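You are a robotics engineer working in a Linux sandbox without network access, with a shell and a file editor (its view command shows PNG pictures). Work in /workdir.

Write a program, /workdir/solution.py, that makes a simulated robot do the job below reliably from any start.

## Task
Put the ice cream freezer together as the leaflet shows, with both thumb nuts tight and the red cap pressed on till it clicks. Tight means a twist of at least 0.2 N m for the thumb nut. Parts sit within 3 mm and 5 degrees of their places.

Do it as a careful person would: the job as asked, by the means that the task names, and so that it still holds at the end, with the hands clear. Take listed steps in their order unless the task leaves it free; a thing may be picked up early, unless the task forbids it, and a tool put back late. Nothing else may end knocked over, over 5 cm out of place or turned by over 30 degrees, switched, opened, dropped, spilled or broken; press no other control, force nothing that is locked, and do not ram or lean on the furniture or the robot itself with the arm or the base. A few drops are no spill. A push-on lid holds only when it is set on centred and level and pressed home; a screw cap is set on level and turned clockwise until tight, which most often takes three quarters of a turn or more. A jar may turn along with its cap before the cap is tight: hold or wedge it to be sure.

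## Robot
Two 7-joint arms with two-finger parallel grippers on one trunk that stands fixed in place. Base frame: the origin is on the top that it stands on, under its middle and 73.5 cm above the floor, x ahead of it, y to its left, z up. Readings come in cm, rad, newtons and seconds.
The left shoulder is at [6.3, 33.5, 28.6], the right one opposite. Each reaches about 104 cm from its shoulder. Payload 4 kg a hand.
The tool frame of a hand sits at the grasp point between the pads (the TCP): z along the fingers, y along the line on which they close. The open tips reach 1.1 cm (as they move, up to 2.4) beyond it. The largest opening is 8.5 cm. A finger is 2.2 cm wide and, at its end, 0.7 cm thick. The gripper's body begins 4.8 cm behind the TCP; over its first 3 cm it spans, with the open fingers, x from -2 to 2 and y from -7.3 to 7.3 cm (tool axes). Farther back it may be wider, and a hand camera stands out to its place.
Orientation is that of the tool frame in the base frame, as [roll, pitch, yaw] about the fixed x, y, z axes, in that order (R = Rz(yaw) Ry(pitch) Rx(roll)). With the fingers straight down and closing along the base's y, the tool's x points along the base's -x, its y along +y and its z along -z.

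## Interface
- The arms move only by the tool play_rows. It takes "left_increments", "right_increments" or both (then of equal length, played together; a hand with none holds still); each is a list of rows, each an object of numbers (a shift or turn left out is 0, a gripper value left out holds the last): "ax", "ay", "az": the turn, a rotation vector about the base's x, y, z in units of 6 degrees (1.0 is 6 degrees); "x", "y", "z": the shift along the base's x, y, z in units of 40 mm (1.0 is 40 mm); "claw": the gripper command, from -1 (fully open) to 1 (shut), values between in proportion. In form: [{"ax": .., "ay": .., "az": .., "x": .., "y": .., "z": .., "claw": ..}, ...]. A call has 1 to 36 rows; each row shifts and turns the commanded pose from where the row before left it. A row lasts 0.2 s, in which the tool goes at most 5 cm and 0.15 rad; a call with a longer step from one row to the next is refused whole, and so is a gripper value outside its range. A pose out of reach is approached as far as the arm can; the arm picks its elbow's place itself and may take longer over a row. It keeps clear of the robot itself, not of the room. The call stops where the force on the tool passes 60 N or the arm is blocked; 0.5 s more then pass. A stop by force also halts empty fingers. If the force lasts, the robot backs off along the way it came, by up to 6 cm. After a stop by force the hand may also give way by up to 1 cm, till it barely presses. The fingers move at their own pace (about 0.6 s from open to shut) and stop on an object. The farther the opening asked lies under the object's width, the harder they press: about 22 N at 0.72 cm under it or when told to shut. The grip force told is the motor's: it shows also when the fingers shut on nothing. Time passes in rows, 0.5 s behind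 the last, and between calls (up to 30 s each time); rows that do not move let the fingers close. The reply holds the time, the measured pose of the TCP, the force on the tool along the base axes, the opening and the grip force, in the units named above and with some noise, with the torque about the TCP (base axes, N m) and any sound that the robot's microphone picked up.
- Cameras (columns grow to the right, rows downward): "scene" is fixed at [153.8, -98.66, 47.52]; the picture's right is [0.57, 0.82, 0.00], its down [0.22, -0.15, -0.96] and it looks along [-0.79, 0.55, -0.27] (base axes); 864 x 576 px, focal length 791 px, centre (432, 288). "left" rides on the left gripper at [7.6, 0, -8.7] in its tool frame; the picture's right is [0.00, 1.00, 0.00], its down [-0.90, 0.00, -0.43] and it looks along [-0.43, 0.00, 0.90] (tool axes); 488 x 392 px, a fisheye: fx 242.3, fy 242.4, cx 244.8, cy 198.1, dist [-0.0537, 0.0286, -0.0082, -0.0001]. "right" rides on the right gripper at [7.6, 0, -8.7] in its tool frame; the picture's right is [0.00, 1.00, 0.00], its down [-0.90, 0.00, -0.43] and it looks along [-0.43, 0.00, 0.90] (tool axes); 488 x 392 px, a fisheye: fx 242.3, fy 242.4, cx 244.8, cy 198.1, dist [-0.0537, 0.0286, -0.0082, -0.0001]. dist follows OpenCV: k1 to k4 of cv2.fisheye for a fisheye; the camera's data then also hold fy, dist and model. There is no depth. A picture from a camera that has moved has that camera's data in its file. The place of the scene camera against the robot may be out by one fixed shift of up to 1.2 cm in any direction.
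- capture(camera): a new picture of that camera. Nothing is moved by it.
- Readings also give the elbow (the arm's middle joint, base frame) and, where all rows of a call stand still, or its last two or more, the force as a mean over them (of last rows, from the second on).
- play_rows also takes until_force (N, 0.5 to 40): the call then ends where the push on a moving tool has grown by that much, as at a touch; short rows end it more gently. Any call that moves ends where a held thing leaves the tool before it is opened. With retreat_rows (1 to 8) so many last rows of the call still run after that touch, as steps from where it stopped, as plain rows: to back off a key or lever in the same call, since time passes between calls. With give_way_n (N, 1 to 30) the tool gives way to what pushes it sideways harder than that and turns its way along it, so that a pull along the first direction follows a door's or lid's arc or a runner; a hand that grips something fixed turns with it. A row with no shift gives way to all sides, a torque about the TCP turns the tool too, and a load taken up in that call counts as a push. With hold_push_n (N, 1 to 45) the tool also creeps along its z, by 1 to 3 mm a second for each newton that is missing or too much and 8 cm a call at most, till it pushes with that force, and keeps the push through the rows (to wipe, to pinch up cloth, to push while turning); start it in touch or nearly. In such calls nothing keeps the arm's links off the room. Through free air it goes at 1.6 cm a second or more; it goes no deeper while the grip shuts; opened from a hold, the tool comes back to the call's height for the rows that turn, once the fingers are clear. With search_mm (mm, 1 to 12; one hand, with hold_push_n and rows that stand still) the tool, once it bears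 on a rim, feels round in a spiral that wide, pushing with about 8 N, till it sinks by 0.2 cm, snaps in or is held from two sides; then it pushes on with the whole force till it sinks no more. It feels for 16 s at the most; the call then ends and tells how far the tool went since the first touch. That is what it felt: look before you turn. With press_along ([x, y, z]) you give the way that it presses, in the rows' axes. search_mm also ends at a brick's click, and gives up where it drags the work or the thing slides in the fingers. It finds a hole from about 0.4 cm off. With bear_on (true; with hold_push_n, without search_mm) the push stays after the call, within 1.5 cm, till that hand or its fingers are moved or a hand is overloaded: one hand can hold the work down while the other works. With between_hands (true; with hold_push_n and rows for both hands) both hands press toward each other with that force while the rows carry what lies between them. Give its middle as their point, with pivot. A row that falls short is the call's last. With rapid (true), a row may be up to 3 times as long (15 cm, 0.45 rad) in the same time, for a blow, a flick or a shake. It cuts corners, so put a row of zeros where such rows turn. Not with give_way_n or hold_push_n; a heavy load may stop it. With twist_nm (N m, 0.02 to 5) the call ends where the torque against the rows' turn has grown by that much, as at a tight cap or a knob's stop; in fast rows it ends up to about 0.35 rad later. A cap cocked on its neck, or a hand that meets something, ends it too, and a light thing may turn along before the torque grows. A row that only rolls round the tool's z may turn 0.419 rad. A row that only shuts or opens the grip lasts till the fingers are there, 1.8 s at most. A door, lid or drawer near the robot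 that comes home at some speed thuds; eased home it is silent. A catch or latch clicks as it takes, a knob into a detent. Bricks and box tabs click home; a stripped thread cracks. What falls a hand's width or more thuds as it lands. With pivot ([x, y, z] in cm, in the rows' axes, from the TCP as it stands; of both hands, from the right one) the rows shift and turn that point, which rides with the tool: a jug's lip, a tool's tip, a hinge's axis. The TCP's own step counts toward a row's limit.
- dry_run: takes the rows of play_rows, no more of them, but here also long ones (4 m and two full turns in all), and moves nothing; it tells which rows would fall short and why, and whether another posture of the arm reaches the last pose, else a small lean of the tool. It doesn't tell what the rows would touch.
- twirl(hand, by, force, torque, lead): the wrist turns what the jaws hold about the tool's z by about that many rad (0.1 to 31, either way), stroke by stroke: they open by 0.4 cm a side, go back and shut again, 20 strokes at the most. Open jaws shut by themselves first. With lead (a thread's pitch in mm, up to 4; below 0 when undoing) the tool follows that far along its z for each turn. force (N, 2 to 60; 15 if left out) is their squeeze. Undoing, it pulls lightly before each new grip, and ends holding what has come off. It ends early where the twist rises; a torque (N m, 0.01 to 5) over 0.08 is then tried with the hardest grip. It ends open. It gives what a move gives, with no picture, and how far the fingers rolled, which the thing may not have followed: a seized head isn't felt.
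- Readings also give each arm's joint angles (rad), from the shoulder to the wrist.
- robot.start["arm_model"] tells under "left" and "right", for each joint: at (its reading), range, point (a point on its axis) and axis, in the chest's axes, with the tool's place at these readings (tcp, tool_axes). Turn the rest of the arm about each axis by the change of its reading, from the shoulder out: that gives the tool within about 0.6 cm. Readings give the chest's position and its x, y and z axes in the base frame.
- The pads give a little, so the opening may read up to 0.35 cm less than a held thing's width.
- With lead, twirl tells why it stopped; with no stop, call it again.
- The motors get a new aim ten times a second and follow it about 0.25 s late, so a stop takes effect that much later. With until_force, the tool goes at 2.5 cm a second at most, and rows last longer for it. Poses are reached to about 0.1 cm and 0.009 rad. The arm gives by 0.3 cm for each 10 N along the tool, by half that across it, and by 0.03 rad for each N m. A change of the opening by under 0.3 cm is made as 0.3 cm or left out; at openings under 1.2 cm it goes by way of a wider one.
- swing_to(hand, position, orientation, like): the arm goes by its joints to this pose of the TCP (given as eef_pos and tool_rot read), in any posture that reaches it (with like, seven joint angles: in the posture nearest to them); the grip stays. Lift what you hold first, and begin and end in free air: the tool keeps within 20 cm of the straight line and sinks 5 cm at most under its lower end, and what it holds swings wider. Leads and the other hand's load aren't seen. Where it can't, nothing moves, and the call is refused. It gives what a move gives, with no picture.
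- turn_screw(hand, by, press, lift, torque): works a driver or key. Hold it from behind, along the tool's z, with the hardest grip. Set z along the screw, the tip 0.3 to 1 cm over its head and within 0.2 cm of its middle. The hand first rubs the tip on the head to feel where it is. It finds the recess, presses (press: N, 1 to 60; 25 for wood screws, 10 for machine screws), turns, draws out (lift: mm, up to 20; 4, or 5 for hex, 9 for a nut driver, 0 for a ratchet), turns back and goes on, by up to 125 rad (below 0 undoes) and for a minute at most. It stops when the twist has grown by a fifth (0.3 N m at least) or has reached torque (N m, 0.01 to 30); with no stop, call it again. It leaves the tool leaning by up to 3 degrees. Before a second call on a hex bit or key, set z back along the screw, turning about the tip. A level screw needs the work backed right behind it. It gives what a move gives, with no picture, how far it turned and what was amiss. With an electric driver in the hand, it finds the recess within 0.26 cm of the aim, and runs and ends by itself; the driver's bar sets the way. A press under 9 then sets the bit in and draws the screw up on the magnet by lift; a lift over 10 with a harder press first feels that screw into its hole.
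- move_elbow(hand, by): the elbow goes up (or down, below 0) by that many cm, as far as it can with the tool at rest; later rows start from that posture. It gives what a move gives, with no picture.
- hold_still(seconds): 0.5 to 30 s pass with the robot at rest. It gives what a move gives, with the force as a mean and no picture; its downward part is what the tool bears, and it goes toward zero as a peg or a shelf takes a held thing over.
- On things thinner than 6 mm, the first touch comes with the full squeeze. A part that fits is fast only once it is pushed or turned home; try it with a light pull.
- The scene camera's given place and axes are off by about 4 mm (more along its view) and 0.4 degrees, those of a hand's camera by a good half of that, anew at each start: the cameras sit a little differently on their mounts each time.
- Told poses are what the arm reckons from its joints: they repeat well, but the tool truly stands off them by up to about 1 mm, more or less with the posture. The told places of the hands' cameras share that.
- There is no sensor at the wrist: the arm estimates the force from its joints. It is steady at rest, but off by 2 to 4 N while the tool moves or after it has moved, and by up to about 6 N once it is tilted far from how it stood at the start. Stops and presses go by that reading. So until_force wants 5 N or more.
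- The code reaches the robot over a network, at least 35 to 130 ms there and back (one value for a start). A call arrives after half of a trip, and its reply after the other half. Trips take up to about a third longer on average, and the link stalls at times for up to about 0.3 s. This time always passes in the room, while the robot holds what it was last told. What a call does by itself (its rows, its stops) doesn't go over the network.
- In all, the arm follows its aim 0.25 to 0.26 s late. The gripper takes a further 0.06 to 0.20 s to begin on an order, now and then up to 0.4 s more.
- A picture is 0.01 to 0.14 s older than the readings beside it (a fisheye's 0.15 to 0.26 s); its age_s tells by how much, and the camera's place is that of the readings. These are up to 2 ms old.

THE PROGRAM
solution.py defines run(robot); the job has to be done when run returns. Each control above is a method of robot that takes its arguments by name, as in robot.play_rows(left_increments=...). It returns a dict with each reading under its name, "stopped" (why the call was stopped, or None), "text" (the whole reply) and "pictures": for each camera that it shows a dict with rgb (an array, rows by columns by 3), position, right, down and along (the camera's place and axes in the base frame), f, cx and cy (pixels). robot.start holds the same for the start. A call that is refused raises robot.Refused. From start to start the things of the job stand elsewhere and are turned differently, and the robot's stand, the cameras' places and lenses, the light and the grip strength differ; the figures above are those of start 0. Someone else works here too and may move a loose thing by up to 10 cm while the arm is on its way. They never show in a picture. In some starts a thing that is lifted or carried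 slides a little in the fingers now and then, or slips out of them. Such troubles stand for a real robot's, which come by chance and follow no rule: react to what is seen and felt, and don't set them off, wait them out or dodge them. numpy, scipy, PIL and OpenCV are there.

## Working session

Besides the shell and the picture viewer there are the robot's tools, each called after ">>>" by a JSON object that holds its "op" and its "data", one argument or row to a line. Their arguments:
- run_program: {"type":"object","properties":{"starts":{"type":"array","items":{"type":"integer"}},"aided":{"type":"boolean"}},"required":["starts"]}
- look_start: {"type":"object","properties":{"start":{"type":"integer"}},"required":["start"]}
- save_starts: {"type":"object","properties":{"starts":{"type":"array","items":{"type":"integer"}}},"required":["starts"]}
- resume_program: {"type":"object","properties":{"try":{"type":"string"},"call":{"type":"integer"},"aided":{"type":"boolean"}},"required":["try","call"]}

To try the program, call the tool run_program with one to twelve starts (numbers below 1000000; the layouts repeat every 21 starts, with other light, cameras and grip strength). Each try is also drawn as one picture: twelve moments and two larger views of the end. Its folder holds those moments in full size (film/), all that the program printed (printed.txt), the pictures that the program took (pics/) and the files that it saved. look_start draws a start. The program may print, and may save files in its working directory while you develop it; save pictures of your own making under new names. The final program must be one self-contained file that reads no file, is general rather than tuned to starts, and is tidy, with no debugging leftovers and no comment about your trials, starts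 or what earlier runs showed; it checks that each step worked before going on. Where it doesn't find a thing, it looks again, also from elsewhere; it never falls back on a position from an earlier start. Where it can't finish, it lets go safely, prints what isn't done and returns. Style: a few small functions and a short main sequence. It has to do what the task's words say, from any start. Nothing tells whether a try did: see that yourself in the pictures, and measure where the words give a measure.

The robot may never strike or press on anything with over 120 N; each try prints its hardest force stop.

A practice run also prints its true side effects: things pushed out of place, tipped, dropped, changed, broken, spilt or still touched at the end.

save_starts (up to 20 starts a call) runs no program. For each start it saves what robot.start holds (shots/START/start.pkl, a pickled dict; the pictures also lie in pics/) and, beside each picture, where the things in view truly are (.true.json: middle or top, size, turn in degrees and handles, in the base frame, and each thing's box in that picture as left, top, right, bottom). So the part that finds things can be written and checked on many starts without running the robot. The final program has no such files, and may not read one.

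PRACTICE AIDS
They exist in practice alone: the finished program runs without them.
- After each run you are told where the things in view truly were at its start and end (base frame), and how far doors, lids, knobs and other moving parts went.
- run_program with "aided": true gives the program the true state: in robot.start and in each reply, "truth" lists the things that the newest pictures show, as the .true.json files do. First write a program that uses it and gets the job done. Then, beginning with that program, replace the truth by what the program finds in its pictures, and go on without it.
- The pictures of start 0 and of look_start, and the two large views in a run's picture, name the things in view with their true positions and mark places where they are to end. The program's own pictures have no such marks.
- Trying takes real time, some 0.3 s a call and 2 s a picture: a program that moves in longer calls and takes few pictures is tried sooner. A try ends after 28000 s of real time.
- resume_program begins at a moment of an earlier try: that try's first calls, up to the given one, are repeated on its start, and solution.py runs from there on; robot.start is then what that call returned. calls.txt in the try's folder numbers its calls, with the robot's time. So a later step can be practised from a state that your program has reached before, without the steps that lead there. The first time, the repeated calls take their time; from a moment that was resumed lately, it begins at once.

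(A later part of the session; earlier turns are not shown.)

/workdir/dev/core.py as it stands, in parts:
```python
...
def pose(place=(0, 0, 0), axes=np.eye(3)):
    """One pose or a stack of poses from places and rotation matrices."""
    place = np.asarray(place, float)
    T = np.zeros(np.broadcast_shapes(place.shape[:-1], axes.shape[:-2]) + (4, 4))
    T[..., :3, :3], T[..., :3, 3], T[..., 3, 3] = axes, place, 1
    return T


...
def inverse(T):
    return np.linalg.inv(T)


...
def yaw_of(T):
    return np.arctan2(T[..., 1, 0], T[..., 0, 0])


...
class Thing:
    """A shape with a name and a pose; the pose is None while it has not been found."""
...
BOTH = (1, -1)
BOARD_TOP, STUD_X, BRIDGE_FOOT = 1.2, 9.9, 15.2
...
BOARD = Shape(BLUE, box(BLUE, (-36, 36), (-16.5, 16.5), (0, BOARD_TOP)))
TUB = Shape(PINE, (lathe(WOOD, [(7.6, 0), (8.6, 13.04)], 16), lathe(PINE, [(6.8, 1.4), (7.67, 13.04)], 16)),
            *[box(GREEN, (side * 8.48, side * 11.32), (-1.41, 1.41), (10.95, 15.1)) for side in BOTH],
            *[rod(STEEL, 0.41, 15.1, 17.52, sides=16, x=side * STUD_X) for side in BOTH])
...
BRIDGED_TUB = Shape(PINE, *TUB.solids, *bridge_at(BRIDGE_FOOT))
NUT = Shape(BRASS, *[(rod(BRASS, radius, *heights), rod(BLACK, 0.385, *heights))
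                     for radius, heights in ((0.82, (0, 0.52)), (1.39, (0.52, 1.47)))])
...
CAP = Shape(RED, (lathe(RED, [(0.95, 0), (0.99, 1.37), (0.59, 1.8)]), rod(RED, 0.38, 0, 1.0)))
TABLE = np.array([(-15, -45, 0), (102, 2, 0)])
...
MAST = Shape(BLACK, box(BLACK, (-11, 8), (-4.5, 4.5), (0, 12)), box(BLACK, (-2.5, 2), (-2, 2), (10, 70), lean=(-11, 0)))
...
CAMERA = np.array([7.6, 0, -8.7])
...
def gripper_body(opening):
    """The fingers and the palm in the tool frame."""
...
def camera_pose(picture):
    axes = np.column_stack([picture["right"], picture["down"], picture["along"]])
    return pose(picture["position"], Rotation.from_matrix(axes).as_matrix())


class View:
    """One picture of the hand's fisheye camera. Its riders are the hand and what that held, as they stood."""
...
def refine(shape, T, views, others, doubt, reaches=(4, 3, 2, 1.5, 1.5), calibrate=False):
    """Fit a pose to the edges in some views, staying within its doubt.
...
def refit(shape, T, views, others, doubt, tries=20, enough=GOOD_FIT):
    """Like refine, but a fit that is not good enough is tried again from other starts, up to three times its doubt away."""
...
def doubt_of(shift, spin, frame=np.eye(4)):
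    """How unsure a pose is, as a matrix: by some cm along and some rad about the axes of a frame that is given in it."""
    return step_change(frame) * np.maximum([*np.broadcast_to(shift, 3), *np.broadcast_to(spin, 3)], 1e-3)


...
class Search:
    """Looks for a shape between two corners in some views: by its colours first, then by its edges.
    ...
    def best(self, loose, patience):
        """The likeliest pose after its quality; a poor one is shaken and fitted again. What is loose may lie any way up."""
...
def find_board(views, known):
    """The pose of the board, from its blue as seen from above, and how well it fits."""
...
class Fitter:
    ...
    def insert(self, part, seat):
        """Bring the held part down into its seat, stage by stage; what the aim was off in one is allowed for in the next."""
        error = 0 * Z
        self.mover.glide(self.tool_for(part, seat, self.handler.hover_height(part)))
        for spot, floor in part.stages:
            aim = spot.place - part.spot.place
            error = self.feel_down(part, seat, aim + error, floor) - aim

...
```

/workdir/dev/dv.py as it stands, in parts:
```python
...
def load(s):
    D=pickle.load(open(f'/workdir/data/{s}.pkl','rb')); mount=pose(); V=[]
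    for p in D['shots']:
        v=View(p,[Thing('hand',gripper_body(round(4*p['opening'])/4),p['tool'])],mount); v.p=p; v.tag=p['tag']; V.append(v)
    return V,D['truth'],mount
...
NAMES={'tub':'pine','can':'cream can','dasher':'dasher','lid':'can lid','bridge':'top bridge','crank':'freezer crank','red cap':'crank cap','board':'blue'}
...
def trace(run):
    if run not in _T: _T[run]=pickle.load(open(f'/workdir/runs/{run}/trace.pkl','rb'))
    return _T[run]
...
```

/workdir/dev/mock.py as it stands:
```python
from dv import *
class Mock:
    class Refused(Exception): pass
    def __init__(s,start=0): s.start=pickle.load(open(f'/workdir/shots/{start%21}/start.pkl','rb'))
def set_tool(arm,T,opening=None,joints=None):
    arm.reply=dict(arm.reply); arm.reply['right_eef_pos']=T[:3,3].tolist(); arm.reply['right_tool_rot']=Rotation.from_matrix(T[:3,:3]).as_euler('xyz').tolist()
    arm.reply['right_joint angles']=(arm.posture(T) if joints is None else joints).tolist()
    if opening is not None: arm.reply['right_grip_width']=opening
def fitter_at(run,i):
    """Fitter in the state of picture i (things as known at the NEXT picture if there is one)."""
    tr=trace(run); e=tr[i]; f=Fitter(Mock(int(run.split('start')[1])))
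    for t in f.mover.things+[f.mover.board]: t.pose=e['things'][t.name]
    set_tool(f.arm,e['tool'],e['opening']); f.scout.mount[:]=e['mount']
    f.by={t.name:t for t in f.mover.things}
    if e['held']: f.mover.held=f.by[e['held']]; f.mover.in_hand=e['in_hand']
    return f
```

```bash
cd /workdir && sed -n 1020,1534p solution.py
```

```text
    def __init__(self, mover, tub):
        self.mover, self.arm, self.board, self.tub, self.mount = mover, mover.arm, mover.board, tub, pose()
        self.camera_to_tool = inverse(camera_pose(self.arm.robot.start["pictures"][self.arm.side])) @ self.arm.tool
        self.eyes = []

    def snap(self):
        self.mover.check(self.arm.call("hold_still", seconds=0.5))
        picture = self.arm.robot.capture(camera=self.arm.side)["pictures"][self.arm.side]
        tool, held = camera_pose(picture) @ self.camera_to_tool, self.mover.held
        riders = [Thing("hand", gripper_body(round(4 * self.arm.opening) / 4), tool)]
        return View(picture, riders + ([Thing(held.name, held.shape, tool @ self.mover.in_hand)] if held else []), self.mount)

    def views_of(self, point, distance, spins, subject=None):
        """One view of a point for each angle of the wrist (None for any), each from another side."""
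        views = []
        for spin in spins:
            self.mover.face(np.array(point, float), distance, self.eyes[-len(spins):], subject, spin)
            views.append(self.snap())
            self.eyes.append(views[-1].eye)
        return views

    def close_ups(self, thing):
        return self.views_of(thing.centre, 17 + thing.shape.radius, [None] * 3, thing)

    def overview(self, y):
        return [view for x in (85, 58, 31, 4) for view in self.views_of((x, y, 0), 38, [None] * 2)]

    def others(self, thing):
        return self.mover.standing(thing) + self.mover.fixed

    def search(self, thing, views, near=None, decoys=(), patience=5):
        """Look for a thing in some views, near a point or all over the table; returns the quality and the pose."""
        low, high = TABLE if near is None else np.clip([near - 13, near + 13], *TABLE)
        top, known, loose = min(2 + 1.1 * thing.shape.radius, 14) * Z, [*self.others(thing), *decoys], thing is not self.tub
        found = Search(thing.shape, low, high + top, views, known, self.board).best(loose, patience)
        if loose and found[0] < FAIR_FIT:
            on_tub = Search(thing.shape, self.tub.centre - (11, 11, 8), self.tub.centre + 11, views, known, self.board)
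            found = max(found, on_tub.best(loose, patience), key=lambda fit: fit[0] - 0.1 * (fit is not found))
        return found

    def survey(self):
        """Find the board, the tub and, roughly, all parts; the tub also shows how the camera sits on the hand."""
        for y in OVERVIEW_LINES:
            self.tub.pose, views = None, self.overview(y)
            self.board.pose, _ = find_board(views, self.others(None))
            _, self.tub.pose = self.search(self.tub, views)
            views += self.views_of(self.tub.centre, 30, (-2.3, -0.8, 0.8, 2.3))
            self.tub.pose, fit = refine(TUB, self.tub.pose, views, self.others(self.tub), doubt_of(X + Y, 0.1 * Z),
                                        (10, 8, 6, 4, 3, 2, 2, 1.5, 1.5), calibrate=True)
            if fit > GOOD_FIT:
                self.board.pose, _ = find_board(views, self.others(None))
                for part in sorted(self.mover.things[1:], key=lambda part: -part.shape.area):
                    _, part.pose = self.search(part, views)
                return
            self.mount[:] = pose()
        raise Failure("the tub was not found")

    def examine(self, thing):
        """Measure a thing from close by, starting where it is thought to be; returns whether it was found."""
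        for _ in range(3):
            aim = thing.centre
            quality, found = self.search(thing, self.close_ups(thing), aim, patience=60)
            if quality < FAIR_FIT / 2:
                break
            if tilt_of(found) * thing.shape.radius < 0.15:
                found = level(found @ pose(thing.shape.middle)) @ pose(-thing.shape.middle)
            self.update(thing, found)
            if quality > FAIR_FIT and np.linalg.norm(thing.centre - aim) < 3:
                return True
        return False

    def locate(self, thing):
        """Measure a thing. Where it is not found, look over the whole table again."""
        decoys = []
        while not self.examine(thing):
            if len(decoys) == len(OVERVIEW_LINES):
                raise Failure(f"the {thing.name} was not found")
            self.update(thing, self.search(thing, self.overview(OVERVIEW_LINES[len(decoys)]), decoys=decoys, patience=30)[1])
            decoys.append(copy(thing))

    def update(self, thing, found):
        """Note a thing's new pose; all that is mounted goes with the tub."""
        if thing is self.tub:
            found = found @ turn(np.pi * (found[:3, 0] @ thing.pose[:3, 0] < 0) * Z)
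            for part in self.mover.standing(thing):
                if part.mounted:
                    part.pose = found @ inverse(thing.pose) @ part.pose
        thing.pose = found

    def track(self, thing, views, doubt, shape=None, least=FAIR_FIT):
        """Measure a thing that is about where it was, by its whole shape or a piece; returns whether it is there."""
        found, fit = refit(shape or thing.shape, thing.pose, views, self.others(thing), doubt)
        if fit > least:
            self.update(thing, found)
        return fit > least

    def sees_tub(self, views, doubt):
        """Like track, for the tub. Once the bridge is on, it is measured along, as it shows best how the tub is turned."""
        others = [thing for thing in self.others(self.tub) if not (thing.shape is BRIDGE and thing.done)]
        if others == self.others(self.tub):
            return self.track(self.tub, views, doubt)
        found, fit = refit(BRIDGED_TUB, self.tub.pose, views, others, doubt, enough=0.7)
        if fit > FAIR_FIT:
            self.update(self.tub, found)
        return fit > FAIR_FIT

    def track_tub(self, views):
        if not self.sees_tub(views, doubt_of(0.3 * (X + Y), 0.03 * Z)):
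            self.locate(self.tub)
            raise Trouble("the tub was not where it had been")

    def gauge_load(self, views, aside=0.03):
        """Measure how the held part lies in the fingers. It is taken to have swung or slid only if that fits clearly better."""
        mover, own = self.mover, [view.from_hand() for view in views]
        pads = inverse(mover.in_hand) @ pose((tip_reach(self.arm.opening) - 0.7) * Z)
        depth = -apply(inverse(pads), mover.held.shape.corners)[:, 2].min()
        found, fit, least = mover.in_hand, 0, -1
        for shift, spin, tries, handicap in (((aside, 0.05, 0), (0.003, 0.002, 0.04), 6, 0),  # firm
                                             ((aside, 0.05, 0), (0.005, 0.08, 0.02), 12, 0.04),  # swung
                                             ((0.1, 0.05, 0.45), (0.01, 0.06, 0.02), 30, 0.09),  # slid a little
                                             ((0.1, 0.05, depth / 3), (0.01, 0.02, 0.02), 30, 0.16)):  # slid far
            other, share = refit(mover.held.shape, mover.in_hand, own, [], doubt_of(shift, spin, pads), tries, enough=0.7)
            if share - handicap > least:
                found, fit, least = other, share, share - handicap
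        if fit > FAIR_FIT / 2:
            mover.in_hand = found
        for view in views:
            view.riders[1:] = [Thing(mover.held.name, mover.held.shape, view.riders[0].pose @ mover.in_hand)]


# ---------------------------------------------------------------- picking up and setting down

SPARE_OPENING, STANDOFF, TOUCH_N = 1.6, 7.0, 6.0


def lean_of(tools):
    return tilt_of(tools @ DOWN)


def backed(tools, by=STANDOFF):
    return tools @ pose(-by * Z)


class Handler:
    """Picks parts up and sets them down."""

    def __init__(self, mover, scout):
        self.mover, self.scout, self.arm, self.tub = mover, scout, mover.arm, scout.tub

    def strain(self, tools, rise):
        """How awkward it is to work at tool poses, and to leave them backward or upward."""
        return np.max([self.arm.strain(each) for each in (tools, backed(tools), pose(rise * Z) @ tools)], 0)

    def has_room(self, tool, width, obstacles, margin):
        """Whether the hand, opened for a width, can come to a pose from behind."""
        return all(obstacles.gap(self.mover.hand(width + SPARE_OPENING), backed(tool, by)) > margin for by in (0, 1, 2.5, 4.5, 7))

    def hover_height(self, part):
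        """How far over its seat a part is clear of the studs and the shaft."""
        return (18.9 if part.shape in (CAN, DASHER) else 21.3) - part.height

    def seat_costs(self, part, grasps):
        """For each grasp and each of the part's seats, how awkward it is to put it there."""
        return self.strain(part.seats(self.tub) @ grasps[:, None], self.hover_height(part))

    def choose_seat(self, part, grasp, width, obstacles):
        """Which of its seats a part is best put into with a grasp, or None."""
        seats, costs = part.seats(self.tub), self.seat_costs(part, grasp[None])[0]
        tools = seats @ grasp
        costs += 0.2 * np.abs(self.arm.posture(tools) - self.arm.read("joint angles")).max(1)
        free = (k for margin in (0.8, 0.1) for k, in cheapest(costs) if self.has_room(tools[k], width, obstacles, margin))
        return next(free, None)

    def choose_grasp(self, part, shunned):
        """The best grasp of a part, a way to it, and whether it will do for mounting, not just for a better place."""
        tools, leans = part.pose @ part.grasps, lean_of(part.grasps)
        around_it, without_it = self.mover.obstacles(), self.mover.obstacles(part)
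        costs = part.costs + self.strain(tools, 4) + lean_of(tools) ** 2 + np.where(lean_of(tools) < 1.3, 0, np.inf)
        for tool in shunned:
            costs += 3 * np.exp(-np.linalg.norm((tools - tool)[:, :3], axis=(1, 2)) ** 2)
        direct = (leans < 0.27) & (part.costs < MAKESHIFT)
        mounting = np.full(len(tools), np.inf)
        mounting[direct] = self.seat_costs(part, part.grasps[direct]).min(1) + 6 * leans[direct]
        costs = costs + np.array([6 + 2 * leans + 6 * np.maximum(leans - 0.8, 0), mounting])
        for margin, (mounts, k) in product((0.2, 0.05), cheapest(costs)):
            if self.has_room(tools[k], part.widths[k], around_it, margin) and self.mover.way_up(backed(tools[k]), 3, around_it):
                if not mounts or self.choose_seat(part, part.grasps[k], part.widths[k], without_it) is not None:
                    return k, bool(mounts)
        raise Trouble("there is no way to grip it")

    def pick(self, part, k):
        """Take a part up with one of its grasps, after a last look at it."""
        self.arm.grip(part.widths[k] + SPARE_OPENING)
        self.mover.travel(backed(part.pose @ part.grasps[k]))
        before, upright = part.centre, pose(axes=part.pose[:3, :3].T)
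        seen = self.scout.track(part, [self.scout.snap()], doubt_of(0.2 * (X + Y), 0.002, upright), least=0.3)
        if not seen or np.linalg.norm(part.centre - before) > 0.6:
            raise Trouble("it is no longer where it was")
        goal = part.pose @ part.grasps[k]
        self.mover.check(self.arm.move(backed(goal, 0.8), stride=0.5, until_force=8))
        self.lower(goal)
        self.arm.grip(0)
        if not -0.45 < self.arm.opening - part.widths[k] < 0.35 or self.arm.opening < 0.15:
            raise Trouble("the fingers did not close on it as they should")
        self.mover.held, self.mover.in_hand = part, inverse(self.arm.tool) @ part.pose
        self.lift()
        self.scout.gauge_load([self.scout.snap()], aside=0.15)
        self.draw_in()

    def lift(self):
        """Raise the held part straight up till it is free."""
        held, obstacles = self.arm.tool @ self.mover.in_hand, self.mover.obstacles()
        rise = next((rise for rise in range(3, 22) if obstacles.gap(self.mover.held.shape, pose(rise * Z) @ held) > 1.2), 3)
        self.mover.check(self.arm.shift(rise * Z, stride=0.6))

    def draw_in(self):
        """Bring the held part away from the table's edges while it is still low, in up to two straight moves."""
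        mover, obstacles = self.mover, self.mover.obstacles()
        shifts = np.array(list(product(range(-21, 22, 3), range(-15, 16, 3), (0, 2, 5))))
        for _ in range(2):
            start, tools = self.arm.tool, pose(shifts) @ self.arm.tool
            gains = mover.exposure(start) - mover.exposure(tools)
            costs = 0.1 * np.linalg.norm(shifts * [1, 1, 4], axis=1) + self.arm.strain(tools) - gains
            for k, in cheapest(np.where(gains > 2, costs, np.inf)):
                if mover.gaps(tools[k], obstacles).min() > mover.clearance - 0.5 and mover.is_straight(start, tools[k], obstacles):
                    mover.follow([tools[k]])
                    break

    def lower(self, *goals):
        """Go slowly from pose to pose, till something is touched."""
        stopped = self.arm.move(*goals, stride=0.12, until_force=TOUCH_N)
        self.mover.check("" if "as much as was asked" in stopped else stopped)

    def release(self):
        """Open the fingers and draw them back."""
        part, self.mover.held = self.mover.held, None
        if part:
            part.pose = self.arm.tool @ self.mover.in_hand
        self.arm.grip(self.arm.opening + SPARE_OPENING)
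        self.arm.move(self.arm.within_reach(backed(self.arm.tool)), stride=1.0)

    def free_spots(self):
        """The spots of the board for the held part, and a cost for each: they should be near, roomy and easy to reach."""
        mover, shape = self.mover, self.mover.held.shape
        spots = apply(mover.board.pose, np.array(list(product(range(-32, 33, 3), range(-12, 13, 3), [BOARD_TOP]))))
        taken = np.concatenate([apply(thing.pose, thing.shape.cloud[::5]) for thing in self.scout.others(None)])
        room = np.array([np.linalg.norm(spots[:, None, :2] - taken[:, :2], axis=2).min(1), within_rim(mover.board, spots) + 4])
        costs = 0.5 * np.maximum(min(shape.radius, 5) + 9 - room, 0).sum(0) + 0.06 * np.linalg.norm(spots - self.arm.tool[:3, 3], axis=1)
        costs += 2 * self.strain(pose(spots + (2 * shape.middle[2] + 2) * Z) @ DOWN, 6)
        return spots[room[0] > 4], costs[room[0] > 4]

    def resting_places(self):
        """Tool poses that put the held part on a free spot, as upright as can be, and a cost for each."""
        mover, shape, (spots, spot_costs) = self.mover, self.mover.held.shape, self.free_spots()
        upright = pose(axes=(level(self.arm.tool @ mover.in_hand) @ inverse(mover.in_hand))[:3, :3])
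        tips = turn(np.outer(np.linspace(0, 1, 7), step_of(level(upright @ DOWN) @ inverse(upright @ DOWN))[3:]))
        tools = turn(around(12)[:, None, None] * Z) @ tips @ upright
        parts = tools @ mover.in_hand
        lowest = apply(parts, shape.corners)[..., 2].min(-1)
        drop = np.maximum(lowest + 0.25 - apply(tools, mover.hand().corners)[..., 2].min(-1), 0)
        offsets = -apply(parts, shape.middle[None])[..., 0, :] * (X + Y) + (drop - lowest)[..., None] * Z
        tools = pose(spots[:, None, None] + offsets) @ tools
        return tools, spot_costs[:, None, None] + self.strain(tools, 5) + lean_of(tools) ** 2 + 12 * tilt_of(parts) + 3 * drop

    def is_vacant(self, tool, obstacles):
        """Whether the held part would stand free and wholly on the board at a tool pose, with room for the hand."""
        mover, place = self.mover, tool @ self.mover.in_hand
        return (ground_height(mover.board, apply(place, mover.held.shape.corners)).all()
                and obstacles.gap(mover.held.shape, pose(3 * Z) @ place) > 2.5
                and all(self.has_room(pose(rise * Z) @ tool, self.arm.opening, obstacles, 0.05 + rise / 2) for rise in (4, 2, 0)))

    def set_down(self):
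        """Stand the held part on the board. Of about equally good places, one with a low way to it is taken."""
        (tools, costs), obstacles = self.resting_places(), self.mover.obstacles()
        vacant = list(islice((k for k in islice(cheapest(costs), 600) if self.is_vacant(tools[k], obstacles)), 120))
        for planner, extra_cost in ((self.mover.low_route, 2.5), (self.mover.route, np.inf)):
            for k in vacant:
                if costs[k] < costs[vacant[0]] + extra_cost and (legs := planner(pose(4 * Z) @ tools[k])):
                    self.mover.follow(legs)
                    self.lower(pose(-0.1 * Z) @ tools[k])
                    return self.release()
        raise Trouble("there is no place to set it down")

    def get_clear(self):
        """Whatever has happened: put down what is still held, and take the open hand out from among the things."""
        if self.mover.held:
            self.lift()
            self.set_down()
        elif self.mover.headroom(self.arm.tool) < 2:
            self.release()
        self.arm.raise_elbow()


# ---------------------------------------------------------------- the job

ATTEMPTS, PECKS, PRESS_N = 20, 45, (15, 22, 30, 35)
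RUN_DOWN_NM, TIGHT_NM, THREAD_MM, NUT_TRAVEL, NUT_OPENING = 0.07, 0.25, 1.25, 0.7, 4.0
STROKE = np.pi / 40  # ten strokes pass one of a nut's eight flats


class Fitter:
    """Mounts the parts on the tub."""

    def __init__(self, robot):
        self.arm, self.spare_arm = Arm(robot, "right"), Arm(robot, "left")
        self.tub, self.parts = freezer()
        self.mover = Mover(self.arm, Thing("board", BOARD), [self.tub, *self.parts])
        self.scout = Scout(self.mover, self.tub)
        self.handler = Handler(self.mover, self.scout)

    def park_spare_arm(self):
        arm = self.spare_arm
        arm.shift((46 - arm.tool[2, 3]) * Z)
        arm.move(pose((40, 24, 46), arm.tool[:3, :3]))

    def tool_for(self, part, seat, height, offset=0 * Z):
        """The tool pose that holds a part over one of its seats."""
        return pose(height * Z + offset) @ part.seats(self.tub)[seat] @ inverse(self.mover.in_hand)

    def height_of(self, part):
        """How far the held part is over its seat."""
        return (self.arm.tool @ self.mover.in_hand)[2, 3] - self.tub.pose[2, 3] - part.height

    def sight(self, part, seat):
        """From both sides of its seat, measure the held part and what it goes onto."""
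        hover, views = self.tool_for(part, seat, self.handler.hover_height(part)), []
        self.mover.travel(hover)
        obstacles, far = self.mover.obstacles(), 2.5 + part.shape.corners[:, 1].max()
        for side in BOTH:
            asides = hover @ pose(np.outer((far, 0.6 * far), side * Y))
            self.mover.glide(next((aside for aside in asides if self.mover.is_straight(hover, aside, obstacles)), hover))
            views.append(self.scout.snap())
        self.scout.gauge_load(views)
        self.scout.track_tub(views)
        for spot, _ in part.stages:
            self.scout.track(spot.thing, views, doubt_of(0.1 * (X + Y), 0), spot.edges, least=0.3)

    def feel_down(self, part, seat, offset, floor):
        """Lower the held part to a height over its seat; where it catches, lift it a little and try it just beside.

        Returns the offset from the seat with which it got there.
        """
        centre, caught_at, tries, height = offset, np.inf, 0, self.height_of(part)
        self.arm.settle(self.tool_for(part, seat, height, offset))
        while tries <= PECKS:
            way = [self.tool_for(part, seat, each, offset) for each in (height, floor - 0.5)]
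            self.handler.lower(pose((height - self.height_of(part)) * Z) @ self.arm.tool, *way)
            if self.height_of(part) > floor + part.slack:
                self.scout.gauge_load([self.scout.snap()])
            reached = self.height_of(part)
            if reached < floor + part.slack:
                return offset
            centre, caught_at, tries = (offset, reached, 1) if reached < caught_at - 0.45 else (centre, caught_at, tries + 1)
            aside = (0.1 + 0.006 * tries) * np.sqrt(0.755 * tries % 1) * np.array([1.15 * np.cos(3.58 * tries), np.sin(3.58 * tries), 0])
            offset, height = centre + self.arm.tool[:3, :3] @ aside * (X + Y), reached + 0.45
        raise Trouble("it would not go into its place")

    def insert(self, part, seat):
        """Bring the held part down into its seat, stage by stage; what the aim was off in one is allowed for in the next."""
        error = 0 * Z
        self.mover.glide(self.tool_for(part, seat, self.handler.hover_height(part)))
        for spot, floor in part.stages:
            aim = spot.place - part.spot.place
            error = self.feel_down(part, seat, aim + error, floor) - aim

    def seat_error(self, part):
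        """The shift and the turn from the nearest of a part's seats to where it is."""
        errors = step_of(inverse(part.seats(self.tub)) @ part.pose)
        return errors[np.abs(errors[:, 5]).argmin()]

    def is_threaded(self, part):
        """Whether a part is a nut that has gone down its stud; beside the stud it would lie farther off."""
        error = self.seat_error(part)
        return part.shape is NUT and np.linalg.norm(error[:2]) < 1.2 and -0.4 - NUT_TRAVEL < error[2] < -0.25

    def lies_in_seat(self, part):
        error = self.seat_error(part)
        askew = np.linalg.norm(error[3:5]) > 0.12 or len(part.yaws) == 2 and abs(error[5]) > 0.08
        return self.is_threaded(part) or np.linalg.norm(error[:2]) < 0.4 and abs(error[2]) < 0.3 and not askew

    def check_seated(self, part):
        """Look whether a part sits in its place, and if it seems not to, again from elsewhere; returns the finding."""
        for _ in range(2):
            views = self.scout.views_of(part.pose[:3, 3] * (X + Y) + 22.5 * Z, 17, [None] * 2, part)
            self.scout.track_tub(views)
            if self.scout.track(part, views, doubt_of(0.15, (0.01, 0.01, 0.03)), least=0.35) and self.lies_in_seat(part):
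                return True
        part.mounted = False
        return False

    def put_on(self, part, shunned):
        """One try to mount a part; one that lies badly is only brought to a better place. Returns whether it is on."""
        self.scout.locate(part)
        part.mounted = self.lies_in_seat(part)
        if part.mounted:
            return True
        grasp, mounts = self.handler.choose_grasp(part, shunned)
        shunned.append(part.pose @ part.grasps[grasp])
        self.handler.pick(part, grasp)
        seat = self.handler.choose_seat(part, inverse(self.mover.in_hand), self.arm.opening, self.mover.obstacles())
        if not mounts or seat is None:
            self.handler.set_down()
            return False
        self.sight(part, seat)
        self.insert(part, seat)
        self.handler.release()
        part.mounted, part.pose[2, 3] = True, self.tub.pose[2, 3] + part.height
        return self.check_seated(part)

    def reach_over(self, part, opening, height):
        """Bring the fingers, pointing down, over a mounted part and their tips to a height over its foot."""
        self.arm.grip(opening)
        x, y, _ = part.seats(self.tub)[0, :3, 3]
        tools = pose((x, y, part.pose[2, 3] + height + tip_reach(opening))) @ turn(around(24)[:, None] * Z) @ DOWN
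        tools, obstacles = np.array([self.arm.within_reach(tool) for tool in tools]), self.mover.obstacles(part)
        costs = self.arm.strain(tools) + np.abs(self.arm.posture(tools)[:, 6])
        tool = next((tools[k] for k, in cheapest(costs) if obstacles.gap(self.mover.hand(), tools[k]) > 0.2), None)
        if tool is None:
            raise Trouble("it cannot be reached")
        above = self.arm.within_reach(pose(4 * Z) @ tool)
        self.mover.travel(above)
        self.arm.settle(above)
        self.handler.lower(tool)
        self.arm.settle(pose((tool[0, 3], tool[1, 3], self.arm.tool[2, 3]), tool[:3, :3]))

    def run_down(self):
        """Spin the nut between the fingers clockwise; returns whether it has come to bear."""
        options = {"hand": "right", "by": 15, "torque": RUN_DOWN_NM, "lead": THREAD_MM}
        return any("rose to the torque" in self.arm.call("twirl", **options) for _ in range(4))

    def stroke(self):
        """Grip the nut and turn it a little; returns the twist, which is the torque that goes as the fingers open."""
        self.arm.grip(0)
        self.mover.check(self.arm.move(self.arm.tool @ turn(STROKE * Z)))
        loaded = self.arm.read("wrist_torque")[2]
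        self.arm.grip(NUT_OPENING)
        return loaded - self.arm.read("wrist_torque")[2]

    def wring(self, nut):
        """Twist the nut as hard as the fingers can, or till the tub begins to turn along; returns the twist reached."""
        start, twists, tubs = self.arm.tool @ turn(self.arm.read("joint angles")[6] * Z), [], []
        about_nut = doubt_of(0.3 * (X + Y), STROKE / 2 * Z, pose(nut.spot.point[:3]))
        for step in list(range(10)) * 4:
            self.mover.check(self.arm.move(start @ turn(step * STROKE * Z)))
            if not self.scout.sees_tub([self.scout.snap()], about_nut):
                raise Trouble("the tub was lost from sight")
            tubs.append(self.tub.pose)
            if yaw_of(inverse(tubs[-1]) @ tubs[0]) > 0.06:
                break
            twists.append(self.stroke())
        return np.mean(sorted(twists)[-2:])

    def tighten(self, nut):
        """Run a nut down its stud and twist it fast; returns whether it is down and tight."""
        self.reach_over(nut, NUT_OPENING, 0.45)
        tight = self.run_down() and self.wring(nut) > TIGHT_NM
        self.handler.release()
        nut.pose[2, 3] = self.tub.pose[2, 3] + nut.height - NUT_TRAVEL / 2  # halfway, so that the look favours neither end
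        return self.check_seated(nut) and tight and self.seat_error(nut)[2] < 0.3 - NUT_TRAVEL

    def press_home(self, cap, forces):
        """Press the cap with the shut finger tips, harder at each try; returns whether it has clicked."""
        if not self.has_clicked():
            self.reach_over(cap, 0, 2.2)
            self.arm.shift(-2 * Z, stride=0.08, until_force=next(forces, PRESS_N[-1]))
            self.arm.shift(5 * Z)
        return self.check_seated(cap) and self.has_clicked()

    def has_clicked(self):
        return any("snap" in sound for sound in self.arm.sounds)

    def fasten(self, part, forces):
        """Tighten a nut or press the cap home; the other parts need nothing. Returns whether it is fast."""
        if part.shape is NUT:
            return self.tighten(part)
        return part.shape is not CAP or self.press_home(part, forces)

    def fit(self, part):
        """Put a part on and fasten it, trying again from whatever state a mishap leaves."""
        shunned, forces, troubled = [], iter(PRESS_N), False
        self.arm.sounds, self.mover.clearance = [], CLEARANCE
        for _ in range(ATTEMPTS):
            try:
                if troubled:
                    self.handler.get_clear()
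                troubled = False
                on = self.check_seated(part) if part.mounted else self.put_on(part, shunned)
                part.done = on and self.fasten(part, forces)
                if part.done:
                    return
            except Trouble as trouble:
                print(f"{part.name}: {trouble}; trying again")
                troubled = True
        raise Failure(f"all tries with the {part.name} went wrong")

    def withdraw(self):
        """Leave the hand empty and clear of everything."""
        try:
            self.handler.get_clear()
        except Trouble:
            self.arm.shift(-self.arm.tool[2, 3] * Z, stride=0.3, until_force=TOUCH_N)
            self.handler.release()


def run(robot):
    fitter = Fitter(robot)
    try:
        fitter.park_spare_arm()
        fitter.scout.survey()
        for part in fitter.parts:
            fitter.fit(part)
        print("The freezer is put together.")
    except (Failure, Trouble) as reason:
        print(f"Stopped, as {reason}. Not fitted: {', '.join(part.name for part in fitter.parts if not part.done)}.")
    fitter.withdraw()
```

```bash
cd /workdir && ls runs/062_start99 runs/062_start99/film && ls runs/062_start99/pics | tail -8 && tail -30 runs/062_start99/calls.txt | cut -c1-220 && cat runs/062_start99/printed.txt | tail -40 | cut -c1-400
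```

```text
runs/062_start99:
calls.txt
film
film.png
pics
printed.txt
solution.py

runs/062_start99/film:
00_0s.png
01_47s.png
02_124s.png
03_160s.png
04_236s.png
05_346s.png
06_482s.png
07_670s.png
08_1028s.png
09_1313s.png
10_1536s.png
11_1726s.png
764_right.json
764_right.png
767_right.json
767_right.png
783_right.json
783_right.png
786_right.json
786_right.png
703 1671.1 s capture
704 1673.2 s play_rows
705 1674.0 s play_rows
706 1679.1 s play_rows
707 1680.1 s play_rows
708 1682.1 s play_rows
709 1683.5 s play_rows
710 1684.6 s hold_still
711 1684.6 s capture
712 1688.8 s play_rows
713 1689.8 s hold_still
714 1689.9 s capture
715 1693.1 s play_rows
716 1694.2 s play_rows
717 1699.0 s swing_to
718 1699.8 s play_rows
719 1707.1 s play_rows
720 1707.9 s play_rows
721 1708.7 s play_rows
722 1709.5 s play_rows
723 1710.2 s play_rows
724 1715.0 s play_rows
725 1715.9 s play_rows
726 1719.7 s swing_to
727 1720.7 s play_rows
728 1721.8 s hold_still
729 1721.9 s capture
730 1724.3 s play_rows
731 1725.4 s hold_still
732 1725.5 s capture
The freezer is put together.
```

```bash
cd /workdir && for s in 99 101; do echo == $s; for f in runs/062_start$s/*.txt runs/062_start$s/*.json; do echo $f; done; done; cat tools/build.py; cat tools/dev.sh; ls src dev tools; wc -l src/*
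```

```text
== 99
runs/062_start99/calls.txt
runs/062_start99/printed.txt
runs/062_start99/*.json
== 101
runs/062_start101/calls.txt
runs/062_start101/printed.txt
runs/062_start101/*.json
import glob,sys
src=''.join(open(f).read() for f in sorted(glob.glob('/workdir/src/[a-z]_*.py')))
open('/workdir/dev/core.py','w').write(src.rstrip('\n')+'\n')
if len(sys.argv)>1: open('/workdir/solution.py','w').write(src.rstrip('\n')+'\n')
print(src.count('\n'),'lines')
cd /workdir; python tools/build.py; echo "from tracer import run" | cat <(echo "import sys; sys.path.insert(0,'/workdir/dev')") - > solution.py
dev:
__pycache__
cal.py
collect.py
core.py
dead.py
dead2.py
dimfit.py
dims.py
drift.py
dv.py
lib0.py
mock.py
nuts.py
probe.py
regauge.py
rehard.py
resurvey.py
retub.py
retub2.py
sim.py
stress.py
stuck.py
tracer.py
twist.py
vis.py
why.py
why2.py
wr.py
wr2.py

src:
a_geometry.py
b_parts.py
c_vision.py
d_arm.py
e_cell.py
f_scout.py
g_hand.py
h_job.py

tools:
ba.py
build.py
dev.sh
ed.py
fit1.py
hand.py
mont.py
p1.py
p2.py
p3.py
par.sh
picks.py
shots.py
show.sh
show1.py
simall.sh
slips.py
sum.py
t1.py
t2.py
t3.py
t4.py
t5.py
table.py
u1.py
u2.py
u3.py
u4.py
u5.py
u6.py
u7.py
u8.py
u9.py
v1.py
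  265 src/a_geometry.py
  136 src/b_parts.py
  299 src/c_vision.py
  130 src/d_arm.py
  181 src/e_cell.py
  138 src/f_scout.py
  163 src/g_hand.py
  222 src/h_job.py
 1534 total
```

```bash
cd /workdir && ls runs/062_start99/pics | wc -l && ls runs/062_start99/pics | head -40 | tr '\n' ' ' && cat runs/062_start99/pics/786_right.json && echo && cat dev/probe.py | head -60; cat dev/tracer.py | head -70; nproc
```

```text
286
000_left.json 000_left.png 000_right.json 000_right.png 000_scene.json 000_scene.png 006_right.json 006_right.png 009_right.json 009_right.png 013_right.json 013_right.png 016_right.json 016_right.png 020_right.json 020_right.png 025_right.json 025_right.png 031_right.json 031_right.png 036_right.json 036_right.png 040_right.json 040_right.png 044_right.json 044_right.png 048_right.json 048_right.png 052_right.json 052_right.png 056_right.json 056_right.png 059_right.json 059_right.png 063_right.json 063_right.png 069_right.json 069_right.png 076_right.json 076_right.png {"position": [59.26, -20.34, 38.21], "right": [0.705, -0.7092, 0.0055], "down": [-0.6413, -0.6341, 0.4319], "along": [-0.3029, -0.308, -0.9019], "f": 242.3, "cx": 244.8, "cy": 198.1, "fy": 242.4, "dist": [-0.0537, 0.0286, -0.0082, -0.0001], "model": "fisheye", "age_s": 0.175}
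"""Helpers for resume_program: a Fitter in the state of a traced picture, on the real robot."""
from mock import *
import tracer
def live(robot,run,i):
    f=fitter_at(run,i); r=tracer.Robot(robot); tracer.S['arm']=f.arm
    f.arm.robot=r; f.arm.reply=robot.start
    return f
def state(f,tag=''):
    a=f.arm; print(tag,'at',a.tool[:3,3].round(1),'q',a.read('joint angles'),'model',a.posture(a.tool),'elbow',a.read('elbow').round(0),'F',a.read('contact_force'))
"""Wraps core with logging (log.txt) and picture keeping (trace.pkl)."""
import core,time,pickle,traceback,functools,os
from core import *
np.set_printoptions(precision=2,suppress=True,linewidth=200)
NAMES={'tub':'pine','can':'cream can','dasher':'dasher','lid':'can lid','bridge':'top bridge','crank':'freezer crank','red cap':'crank cap'}
S=dict(truth=[],t0=time.time(),arm=None,n=0,depth=0,pics=[],fits=[],last=None)
def log(*a):
    t=S['arm'].reply['time_s'] if S['arm'] else 0
    print(f"[{t:6.1f} {time.time()-S['t0']:4.0f} #{S['n']}]",' '*S['depth'],*a,file=open('log.txt','a'))
def versus(thing,T=None):
    T=thing.pose if T is None else T
    if T is None: return 'none'
    c=T[:3]@np.append(thing.shape.middle,1); key=NAMES.get(thing.name,'thumb')
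    ts=[t for t in S['truth'] if t['name'].startswith(key) and 'centre' in t]
    s=f"{thing.name} {c} tilt {np.degrees(tilt_of(T)):.1f} yaw {np.degrees(yaw_of(T)):.1f}"
    if ts:
        t=min(ts,key=lambda t:np.linalg.norm(c-t['centre'])); s+=f" | err {c-t['centre']} true tilt {t['tilt']} yaw {t['yaw']}"
    return s
def wrap(cls,name,after=None,enter=False):
    f=getattr(cls,name)
    @functools.wraps(f)
    def g(self,*a,**k):
        if enter: log('>',name,*[x.name for x in a if isinstance(x,Thing)]); S['depth']+=1
        try: r=f(self,*a,**k)
        except Trouble as e:
            if enter: log('! ',name,e)
            raise
        finally:
            if enter: S['depth']-=1
        if after:
            s=after(self,r,*a,**k)
            if s: log(name,s)
        return r
    setattr(cls,name,g)
class Robot:
    def __init__(s,r): s._r=r; s.start=r.start; s.Refused=r.Refused
    def __getattr__(s,n):
        f=getattr(s._r,n)
        def g(**k):
            try: r=f(**k)
            except s.Refused as e: log('   ~ REFUSED',n,e,S['arm'].read('joint angles'),np.round(k.get('like',0),2),np.round(k.get('position',0),1)); raise
            S['n']+=1
            if n=='capture': S['truth']=r.get('truth',[]); S['last']=r['pictures'][k['camera']]
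            else:
                extra=[l for l in r['text'].splitlines() if l.startswith(('heard','fingers rolled','strokes'))]
                st=r['stopped'] or ''
                if extra or st and 'as much as was asked' not in st: log('   ~',n,extra,st[:110])
            return r
        return g
def on_snap(self,v):
    m=self.mover; S['pics'].append(dict(pic={k:x for k,x in S['last'].items() if k!='rgb'},jpg=cv2.imencode('.png',S['last']['rgb'])[1],tool=v.riders[0].pose,opening=self.arm.opening,mount=self.mount.copy(),truth=S['truth'],
        held=m.held and m.held.name,in_hand=m.in_hand,n=S['n'],things={t.name:t.pose for t in m.things+[m.board]})); v.index=len(S['pics'])-1
_refine=core.refine
def refine2(*a,**k):
    r=_refine(*a,**k); S['fits'].append(r[1]); return r
core.refine=refine2
_refit=core.refit; S['refits']=[]
def refit2(*a,**k):
    r=_refit(*a,**k); S['refits'].append(r[1]); return r
core.refit=refit2
def shares():
    f=S['fits'][:]; S['fits'].clear(); return f"fit {max(f):.2f}/{len(f)}" if f else ''
def install():
    wrap(Scout,'snap',on_snap)
    wrap(Scout,'survey',lambda s,r: f"mount {step_of(s.mount)*[1,1,1,57,57,57]}\n"+'\n'.join('      '+versus(t) for t in s.mover.things),True)
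    wrap(Scout,'search',lambda s,r,t,views,*a,**k: f"q {r[0]:.2f} {shares()} p{views[0].index}-{views[-1].index} "+versus(t,r[1]))
    wrap(Scout,'locate',None,True)
    wrap(Scout,'track',lambda s,r,t,views,*a,**k: f"{r} {shares()} p{views[-1].index} "+versus(t))
    wrap(Scout,'sees_tub',lambda s,r,views,*a: S['fits'] and f"{r} {shares()} p{views[-1].index} "+versus(s.tub))
    def load(s,r,views,**k):
2
```

```bash
cd /workdir && cat > tmp/meas.py <<'EOF'
import sys; sys.path.insert(0,'/workdir/dev')
from dv import *
import json,os
def pic(path):
    p=json.load(open(path[:-4]+'.json')); p['rgb']=cv2.imread(path)[...,::-1].copy(); return p
def measure(run):
    d=f'/workdir/runs/{run}/pics/'
    fs=sorted(glob.glob(d+'*_right.png'),key=lambda f:int(os.path.basename(f).split('_')[0]))
    # camera in tool frame, nominal
    c2t=pose(CAMERA,np.array([[0,1,0],[-0.903,0,-0.43],[-0.43,0,0.903]]).T)
    mount=pose()
    def view(f,op):
        p=pic(f); tool=camera_pose(p)@inverse(c2t)
        return View(p,[Thing('hand',gripper_body(op),tool)],mount)
    V=[view(f,8.5) for f in fs[1:13]]
    fixed=[Thing('mast',MAST,pose())]
    board=Thing('board',BOARD); board.pose,_=find_board(V[:8],fixed)
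    low,high=TABLE
    q,T=Search(TUB,low,high+14*Z,V[:8],fixed,board).best(False,5)
    T,fit=refine(TUB,T,V,fixed,doubt_of(X+Y,0.1*Z),(10,8,6,4,3,2,2,1.5,1.5),calibrate=True)
    out=f'{run} cal {fit:.2f}'
    for tag,sel,op in (('end',fs[-2:],0),):
        E=[view(f,op) for f in sel]
        Tb,fb=refit(BRIDGED_TUB,T,E,[],doubt_of(0.5*(X+Y),0.12*Z),tries=60,enough=0.75)
        others=[Thing('tub',BRIDGED_TUB,Tb)]
        nuts=[]
        for s in BOTH:
            N,fn=refit(NUT,Tb@pose((s*STUD_X,0,16.2)),E,others,doubt_of((0.15,0.15,0.05),(0.001,0.001,0.001)),enough=0.7); nuts.append(N[:3,3])
        C,fc=refit(CAP,Tb@pose((0,0,19.1)),E,others,doubt_of((0.2,0.2,0.05),(0.005,0.005,0.001)),enough=0.7)
        mid=np.mean(nuts,0)
        out+=f' | {tag}: fit {fb:.2f} cap fit {fc:.2f} tub {Tb[:2,3]} yaw {np.degrees(yaw_of(Tb)):.1f} cap-tub {(C-Tb)[:2,3]} {np.linalg.norm((C-Tb)[:2,3]):.2f} cap-nuts {(C[:3,3]-mid)[:2]} {np.linalg.norm((C[:3,3]-mid)[:2]):.2f}'
    print(out,flush=True)
for r in sys.argv[1:]: measure(r)
EOF
(python tmp/meas.py 062_start99 062_start97 062_start98 062_start100 062_start102 062_start103 > tmp/m1.txt 2>&1 &) ; python tmp/meas.py 062_start101 062_start104 062_start105 062_start106 062_start107 062_start108 > tmp/m2.txt 2>&1; sleep 8; cat tmp/m1.txt tmp/m2.txt
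```

```text
062_start99 cal 0.77 | end: fit 0.57 cap fit 0.59 tub [ 54.57 -15.96] yaw -6.1 cap-tub [0.23 0.04] 0.23 cap-nuts [ 0.22 -0.03] 0.22
062_start97 cal 0.81 | end: fit 0.60 cap fit 0.70 tub [ 53.81 -23.63] yaw 169.8 cap-tub [-0.05 -0.05] 0.07 cap-nuts [-0.02 -0.04] 0.04
062_start98 cal 0.42 | end: fit 0.36 cap fit 0.60 tub [ 56.56 -14.55] yaw -164.5 cap-tub [0.09 0.06] 0.11 cap-nuts [ 0.26 -0.32] 0.41
062_start100 cal 0.74 | end: fit 0.60 cap fit 0.61 tub [ 56.82 -15.94] yaw 166.9 cap-tub [0.04 0.11] 0.12 cap-nuts [0.08 0.11] 0.14
062_start102 cal 0.77 | end: fit 0.54 cap fit 0.64 tub [ 51.18 -16.  ] yaw -9.0 cap-tub [0.19 0.07] 0.20 cap-nuts [0.21 0.05] 0.21
062_start103 cal 0.75 | end: fit 0.51 cap fit 0.55 tub [ 45.11 -16.02] yaw -103.1 cap-tub [-0.05 -0.18] 0.19 cap-nuts [-0.01 -0.2 ] 0.20
062_start101 cal 0.75 | end: fit 0.54 cap fit 0.60 tub [ 52.23 -16.84] yaw -9.1 cap-tub [0.2  0.12] 0.23 cap-nuts [0.23 0.11] 0.25
062_start104 cal 0.73 | end: fit 0.52 cap fit 0.58 tub [ 51.15 -16.04] yaw -10.8 cap-tub [-0.08 -0.06] 0.10 cap-nuts [-0.12 -0.02] 0.12
062_start105 cal 0.75 | end: fit 0.60 cap fit 0.63 tub [ 50.28 -16.74] yaw -10.8 cap-tub [0.02 0.03] 0.04 cap-nuts [-0.    0.05] 0.05
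062_start106 cal 0.77 | end: fit 0.65 cap fit 0.67 tub [ 47.4  -16.19] yaw -11.8 cap-tub [0.09 0.12] 0.14 cap-nuts [0.1  0.06] 0.11
062_start107 cal 0.79 | end: fit 0.60 cap fit 0.69 tub [ 49.62 -15.45] yaw -8.3 cap-tub [-0.16  0.03] 0.16 cap-nuts [-0.16  0.02] 0.16
062_start108 cal 0.80 | end: fit 0.64 cap fit 0.69 tub [ 48.68 -24.13] yaw 72.6 cap-tub [ 0.06 -0.08] 0.09 cap-nuts [ 0.06 -0.08] 0.10
```

```bash
cd /workdir && cat > tmp/ang.py <<'EOF'
import sys; sys.path.insert(0,'/workdir/dev')
from dv import *
import os
for r in sorted(os.listdir('/workdir/runs')):
    if not os.path.exists(f'/workdir/runs/{r}/trace.pkl') or not r[:3] in ('057','061'): continue
    T=pickle.load(open(f'/workdir/runs/{r}/trace.pkl','rb'))
    es=[e for e in T if isinstance(e,dict) and e.get('truth')]
    last={}
    for e in es[-3:]:
        for n in set(t['name'] for t in e['truth']): last[n]=[t for t in e['truth'] if t['name']==n]
    tub=[v for n,v in last.items() if n.startswith('pine')][0][0]
    out=[]
    for k in ['can','dasher','lid','bridge','crank','red cap']:
        v=[v for n,v in last.items() if n.startswith(NAMES[k])]
        if v:
            t=v[0][0]; s=f"{k} tilt {t['tilt']}"
            if k in('dasher','bridge','crank'): s+=f" yaw {(t['yaw']-tub['yaw']+90)%180-90:.0f}"
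            out.append(s)
    print(r,' | '.join(out))
EOF
python tmp/ang.py
```

```text
057_start66 can tilt 0 | dasher tilt 0 yaw -1 | lid tilt 0 | bridge tilt 0 yaw -1 | crank tilt 2 yaw 0 | red cap tilt 0
057_start68 can tilt 0 | dasher tilt 0 yaw -8 | lid tilt 0 | bridge tilt 0 yaw -1 | crank tilt 0 yaw 87 | red cap tilt 0
057_start76 can tilt 0 | dasher tilt 0 yaw 1 | lid tilt 0 | bridge tilt 0 yaw 0 | crank tilt 2 yaw 0 | red cap tilt 0
057_start78 can tilt 0 | dasher tilt 0 yaw 0 | lid tilt 0 | bridge tilt 0 yaw 0 | crank tilt 3 yaw 0 | red cap tilt 0
057_start79 can tilt 0 | dasher tilt 0 yaw 1 | lid tilt 0 | bridge tilt 0 yaw 0 | crank tilt 2 yaw 1 | red cap tilt 0
057_start80 can tilt 0 | dasher tilt 0 yaw -1 | lid tilt 0 | bridge tilt 0 yaw 0 | crank tilt 4 yaw -1 | red cap tilt 0
057_start81 can tilt 0 | dasher tilt 0 yaw 0 | lid tilt 0 | bridge tilt 0 yaw 0 | crank tilt 3 yaw 0 | red cap tilt 0
057_start82 can tilt 0 | dasher tilt 0 yaw 1 | lid tilt 0 | bridge tilt 0 yaw 0 | crank tilt 3 yaw 0 | red cap tilt 0
057_start83 can tilt 0 | dasher tilt 0 yaw 1 | lid tilt 0 | bridge tilt 0 yaw 0 | crank tilt 2 yaw 1 | red cap tilt 0
057_start84 can tilt 0 | dasher tilt 0 yaw 1 | lid tilt 0 | bridge tilt 0 yaw -1 | crank tilt 3 yaw 0 | red cap tilt 0
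057_start85 can tilt 0 | dasher tilt 100 yaw -80 | lid tilt 0 | bridge tilt 0 yaw 0 | crank tilt 0 yaw -54 | red cap tilt 0
057_start86 can tilt 0 | dasher tilt 0 yaw 0 | lid tilt 0 | bridge tilt 0 yaw 0 | crank tilt 2 yaw 0 | red cap tilt 0
061_start68 can tilt 0 | dasher tilt 0 yaw 1 | lid tilt 0 | bridge tilt 0 yaw 0 | crank tilt 3 yaw 2 | red cap tilt 0
061_start85 can tilt 0 | dasher tilt 0 yaw 0 | lid tilt 0 | bridge tilt 0 yaw 0 | crank tilt 3 yaw 0 | red cap tilt 0
061_start87 can tilt 0 | dasher tilt 0 yaw -2 | lid tilt 0 | bridge tilt 0 yaw 0 | crank tilt 2 yaw -2 | red cap tilt 0
061_start88 can tilt 0 | dasher tilt 0 yaw -1 | lid tilt 0 | bridge tilt 0 yaw 0 | crank tilt 2 yaw 0 | red cap tilt 0
061_start89 can tilt 0 | dasher tilt 0 yaw 2 | lid tilt 0 | bridge tilt 0 yaw 1 | crank tilt 3 yaw 2 | red cap tilt 0
061_start90 can tilt 0 | dasher tilt 0 yaw 0 | lid tilt 0 | bridge tilt 0 yaw 0 | crank tilt 3 yaw 0 | red cap tilt 0
061_start91 can tilt 0 | dasher tilt 0 yaw 0 | lid tilt 0 | bridge tilt 0 yaw 0 | crank tilt 3 yaw 0 | red cap tilt 0
061_start92 can tilt 0 | dasher tilt 0 yaw 1 | lid tilt 0 | bridge tilt 0 yaw 0 | crank tilt 3 yaw 1 | red cap tilt 0
061_start93 can tilt 0 | dasher tilt 0 yaw 0 | lid tilt 0 | bridge tilt 0 yaw 0 | crank tilt 2 yaw 0 | red cap tilt 0
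061_start94 can tilt 0 | dasher tilt 0 yaw -1 | lid tilt 0 | bridge tilt 0 yaw 0 | crank tilt 3 yaw -2 | red cap tilt 0
061_start95 can tilt 0 | dasher tilt 0 yaw 0 | lid tilt 0 | bridge tilt 0 yaw -1 | crank tilt 2 yaw 0 | red cap tilt 0
061_start96 can tilt 0 | dasher tilt 0 yaw 0 | lid tilt 0 | bridge tilt 0 yaw 0 | crank tilt 2 yaw 0 | red cap tilt 0
```

```bash
cd /workdir && ls runs/062_start98/pics | grep png | head -34 | tr '\n' ' '; echo; cat runs/062_start98/printed.txt; python - <<'EOF'
import cv2,glob,os,numpy as np
fs=sorted(glob.glob('/workdir/runs/062_start98/pics/*_right.png'),key=lambda f:int(os.path.basename(f).split('_')[0]))
ims=[cv2.resize(cv2.imread(f),(244,196)) for f in fs[1:29]+fs[-2:]]
cv2.imwrite('/workdir/tmp/a.png',np.vstack([np.hstack(ims[i:i+6]) for i in range(0,30,6)]))
EOF
```

```text
000_left.png 000_right.png 000_scene.png 006_right.png 009_right.png 013_right.png 016_right.png 020_right.png 025_right.png 031_right.png 036_right.png 040_right.png 044_right.png 048_right.png 052_right.png 056_right.png 063_right.png 072_right.png 078_right.png 085_right.png 095_right.png 098_right.png 1004_right.png 1010_right.png 1016_right.png 1022_right.png 1028_right.png 1034_right.png 1039_right.png 1042_right.png 1045_right.png 1048_right.png 1053_right.png 1060_right.png 
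The freezer is put together.
```

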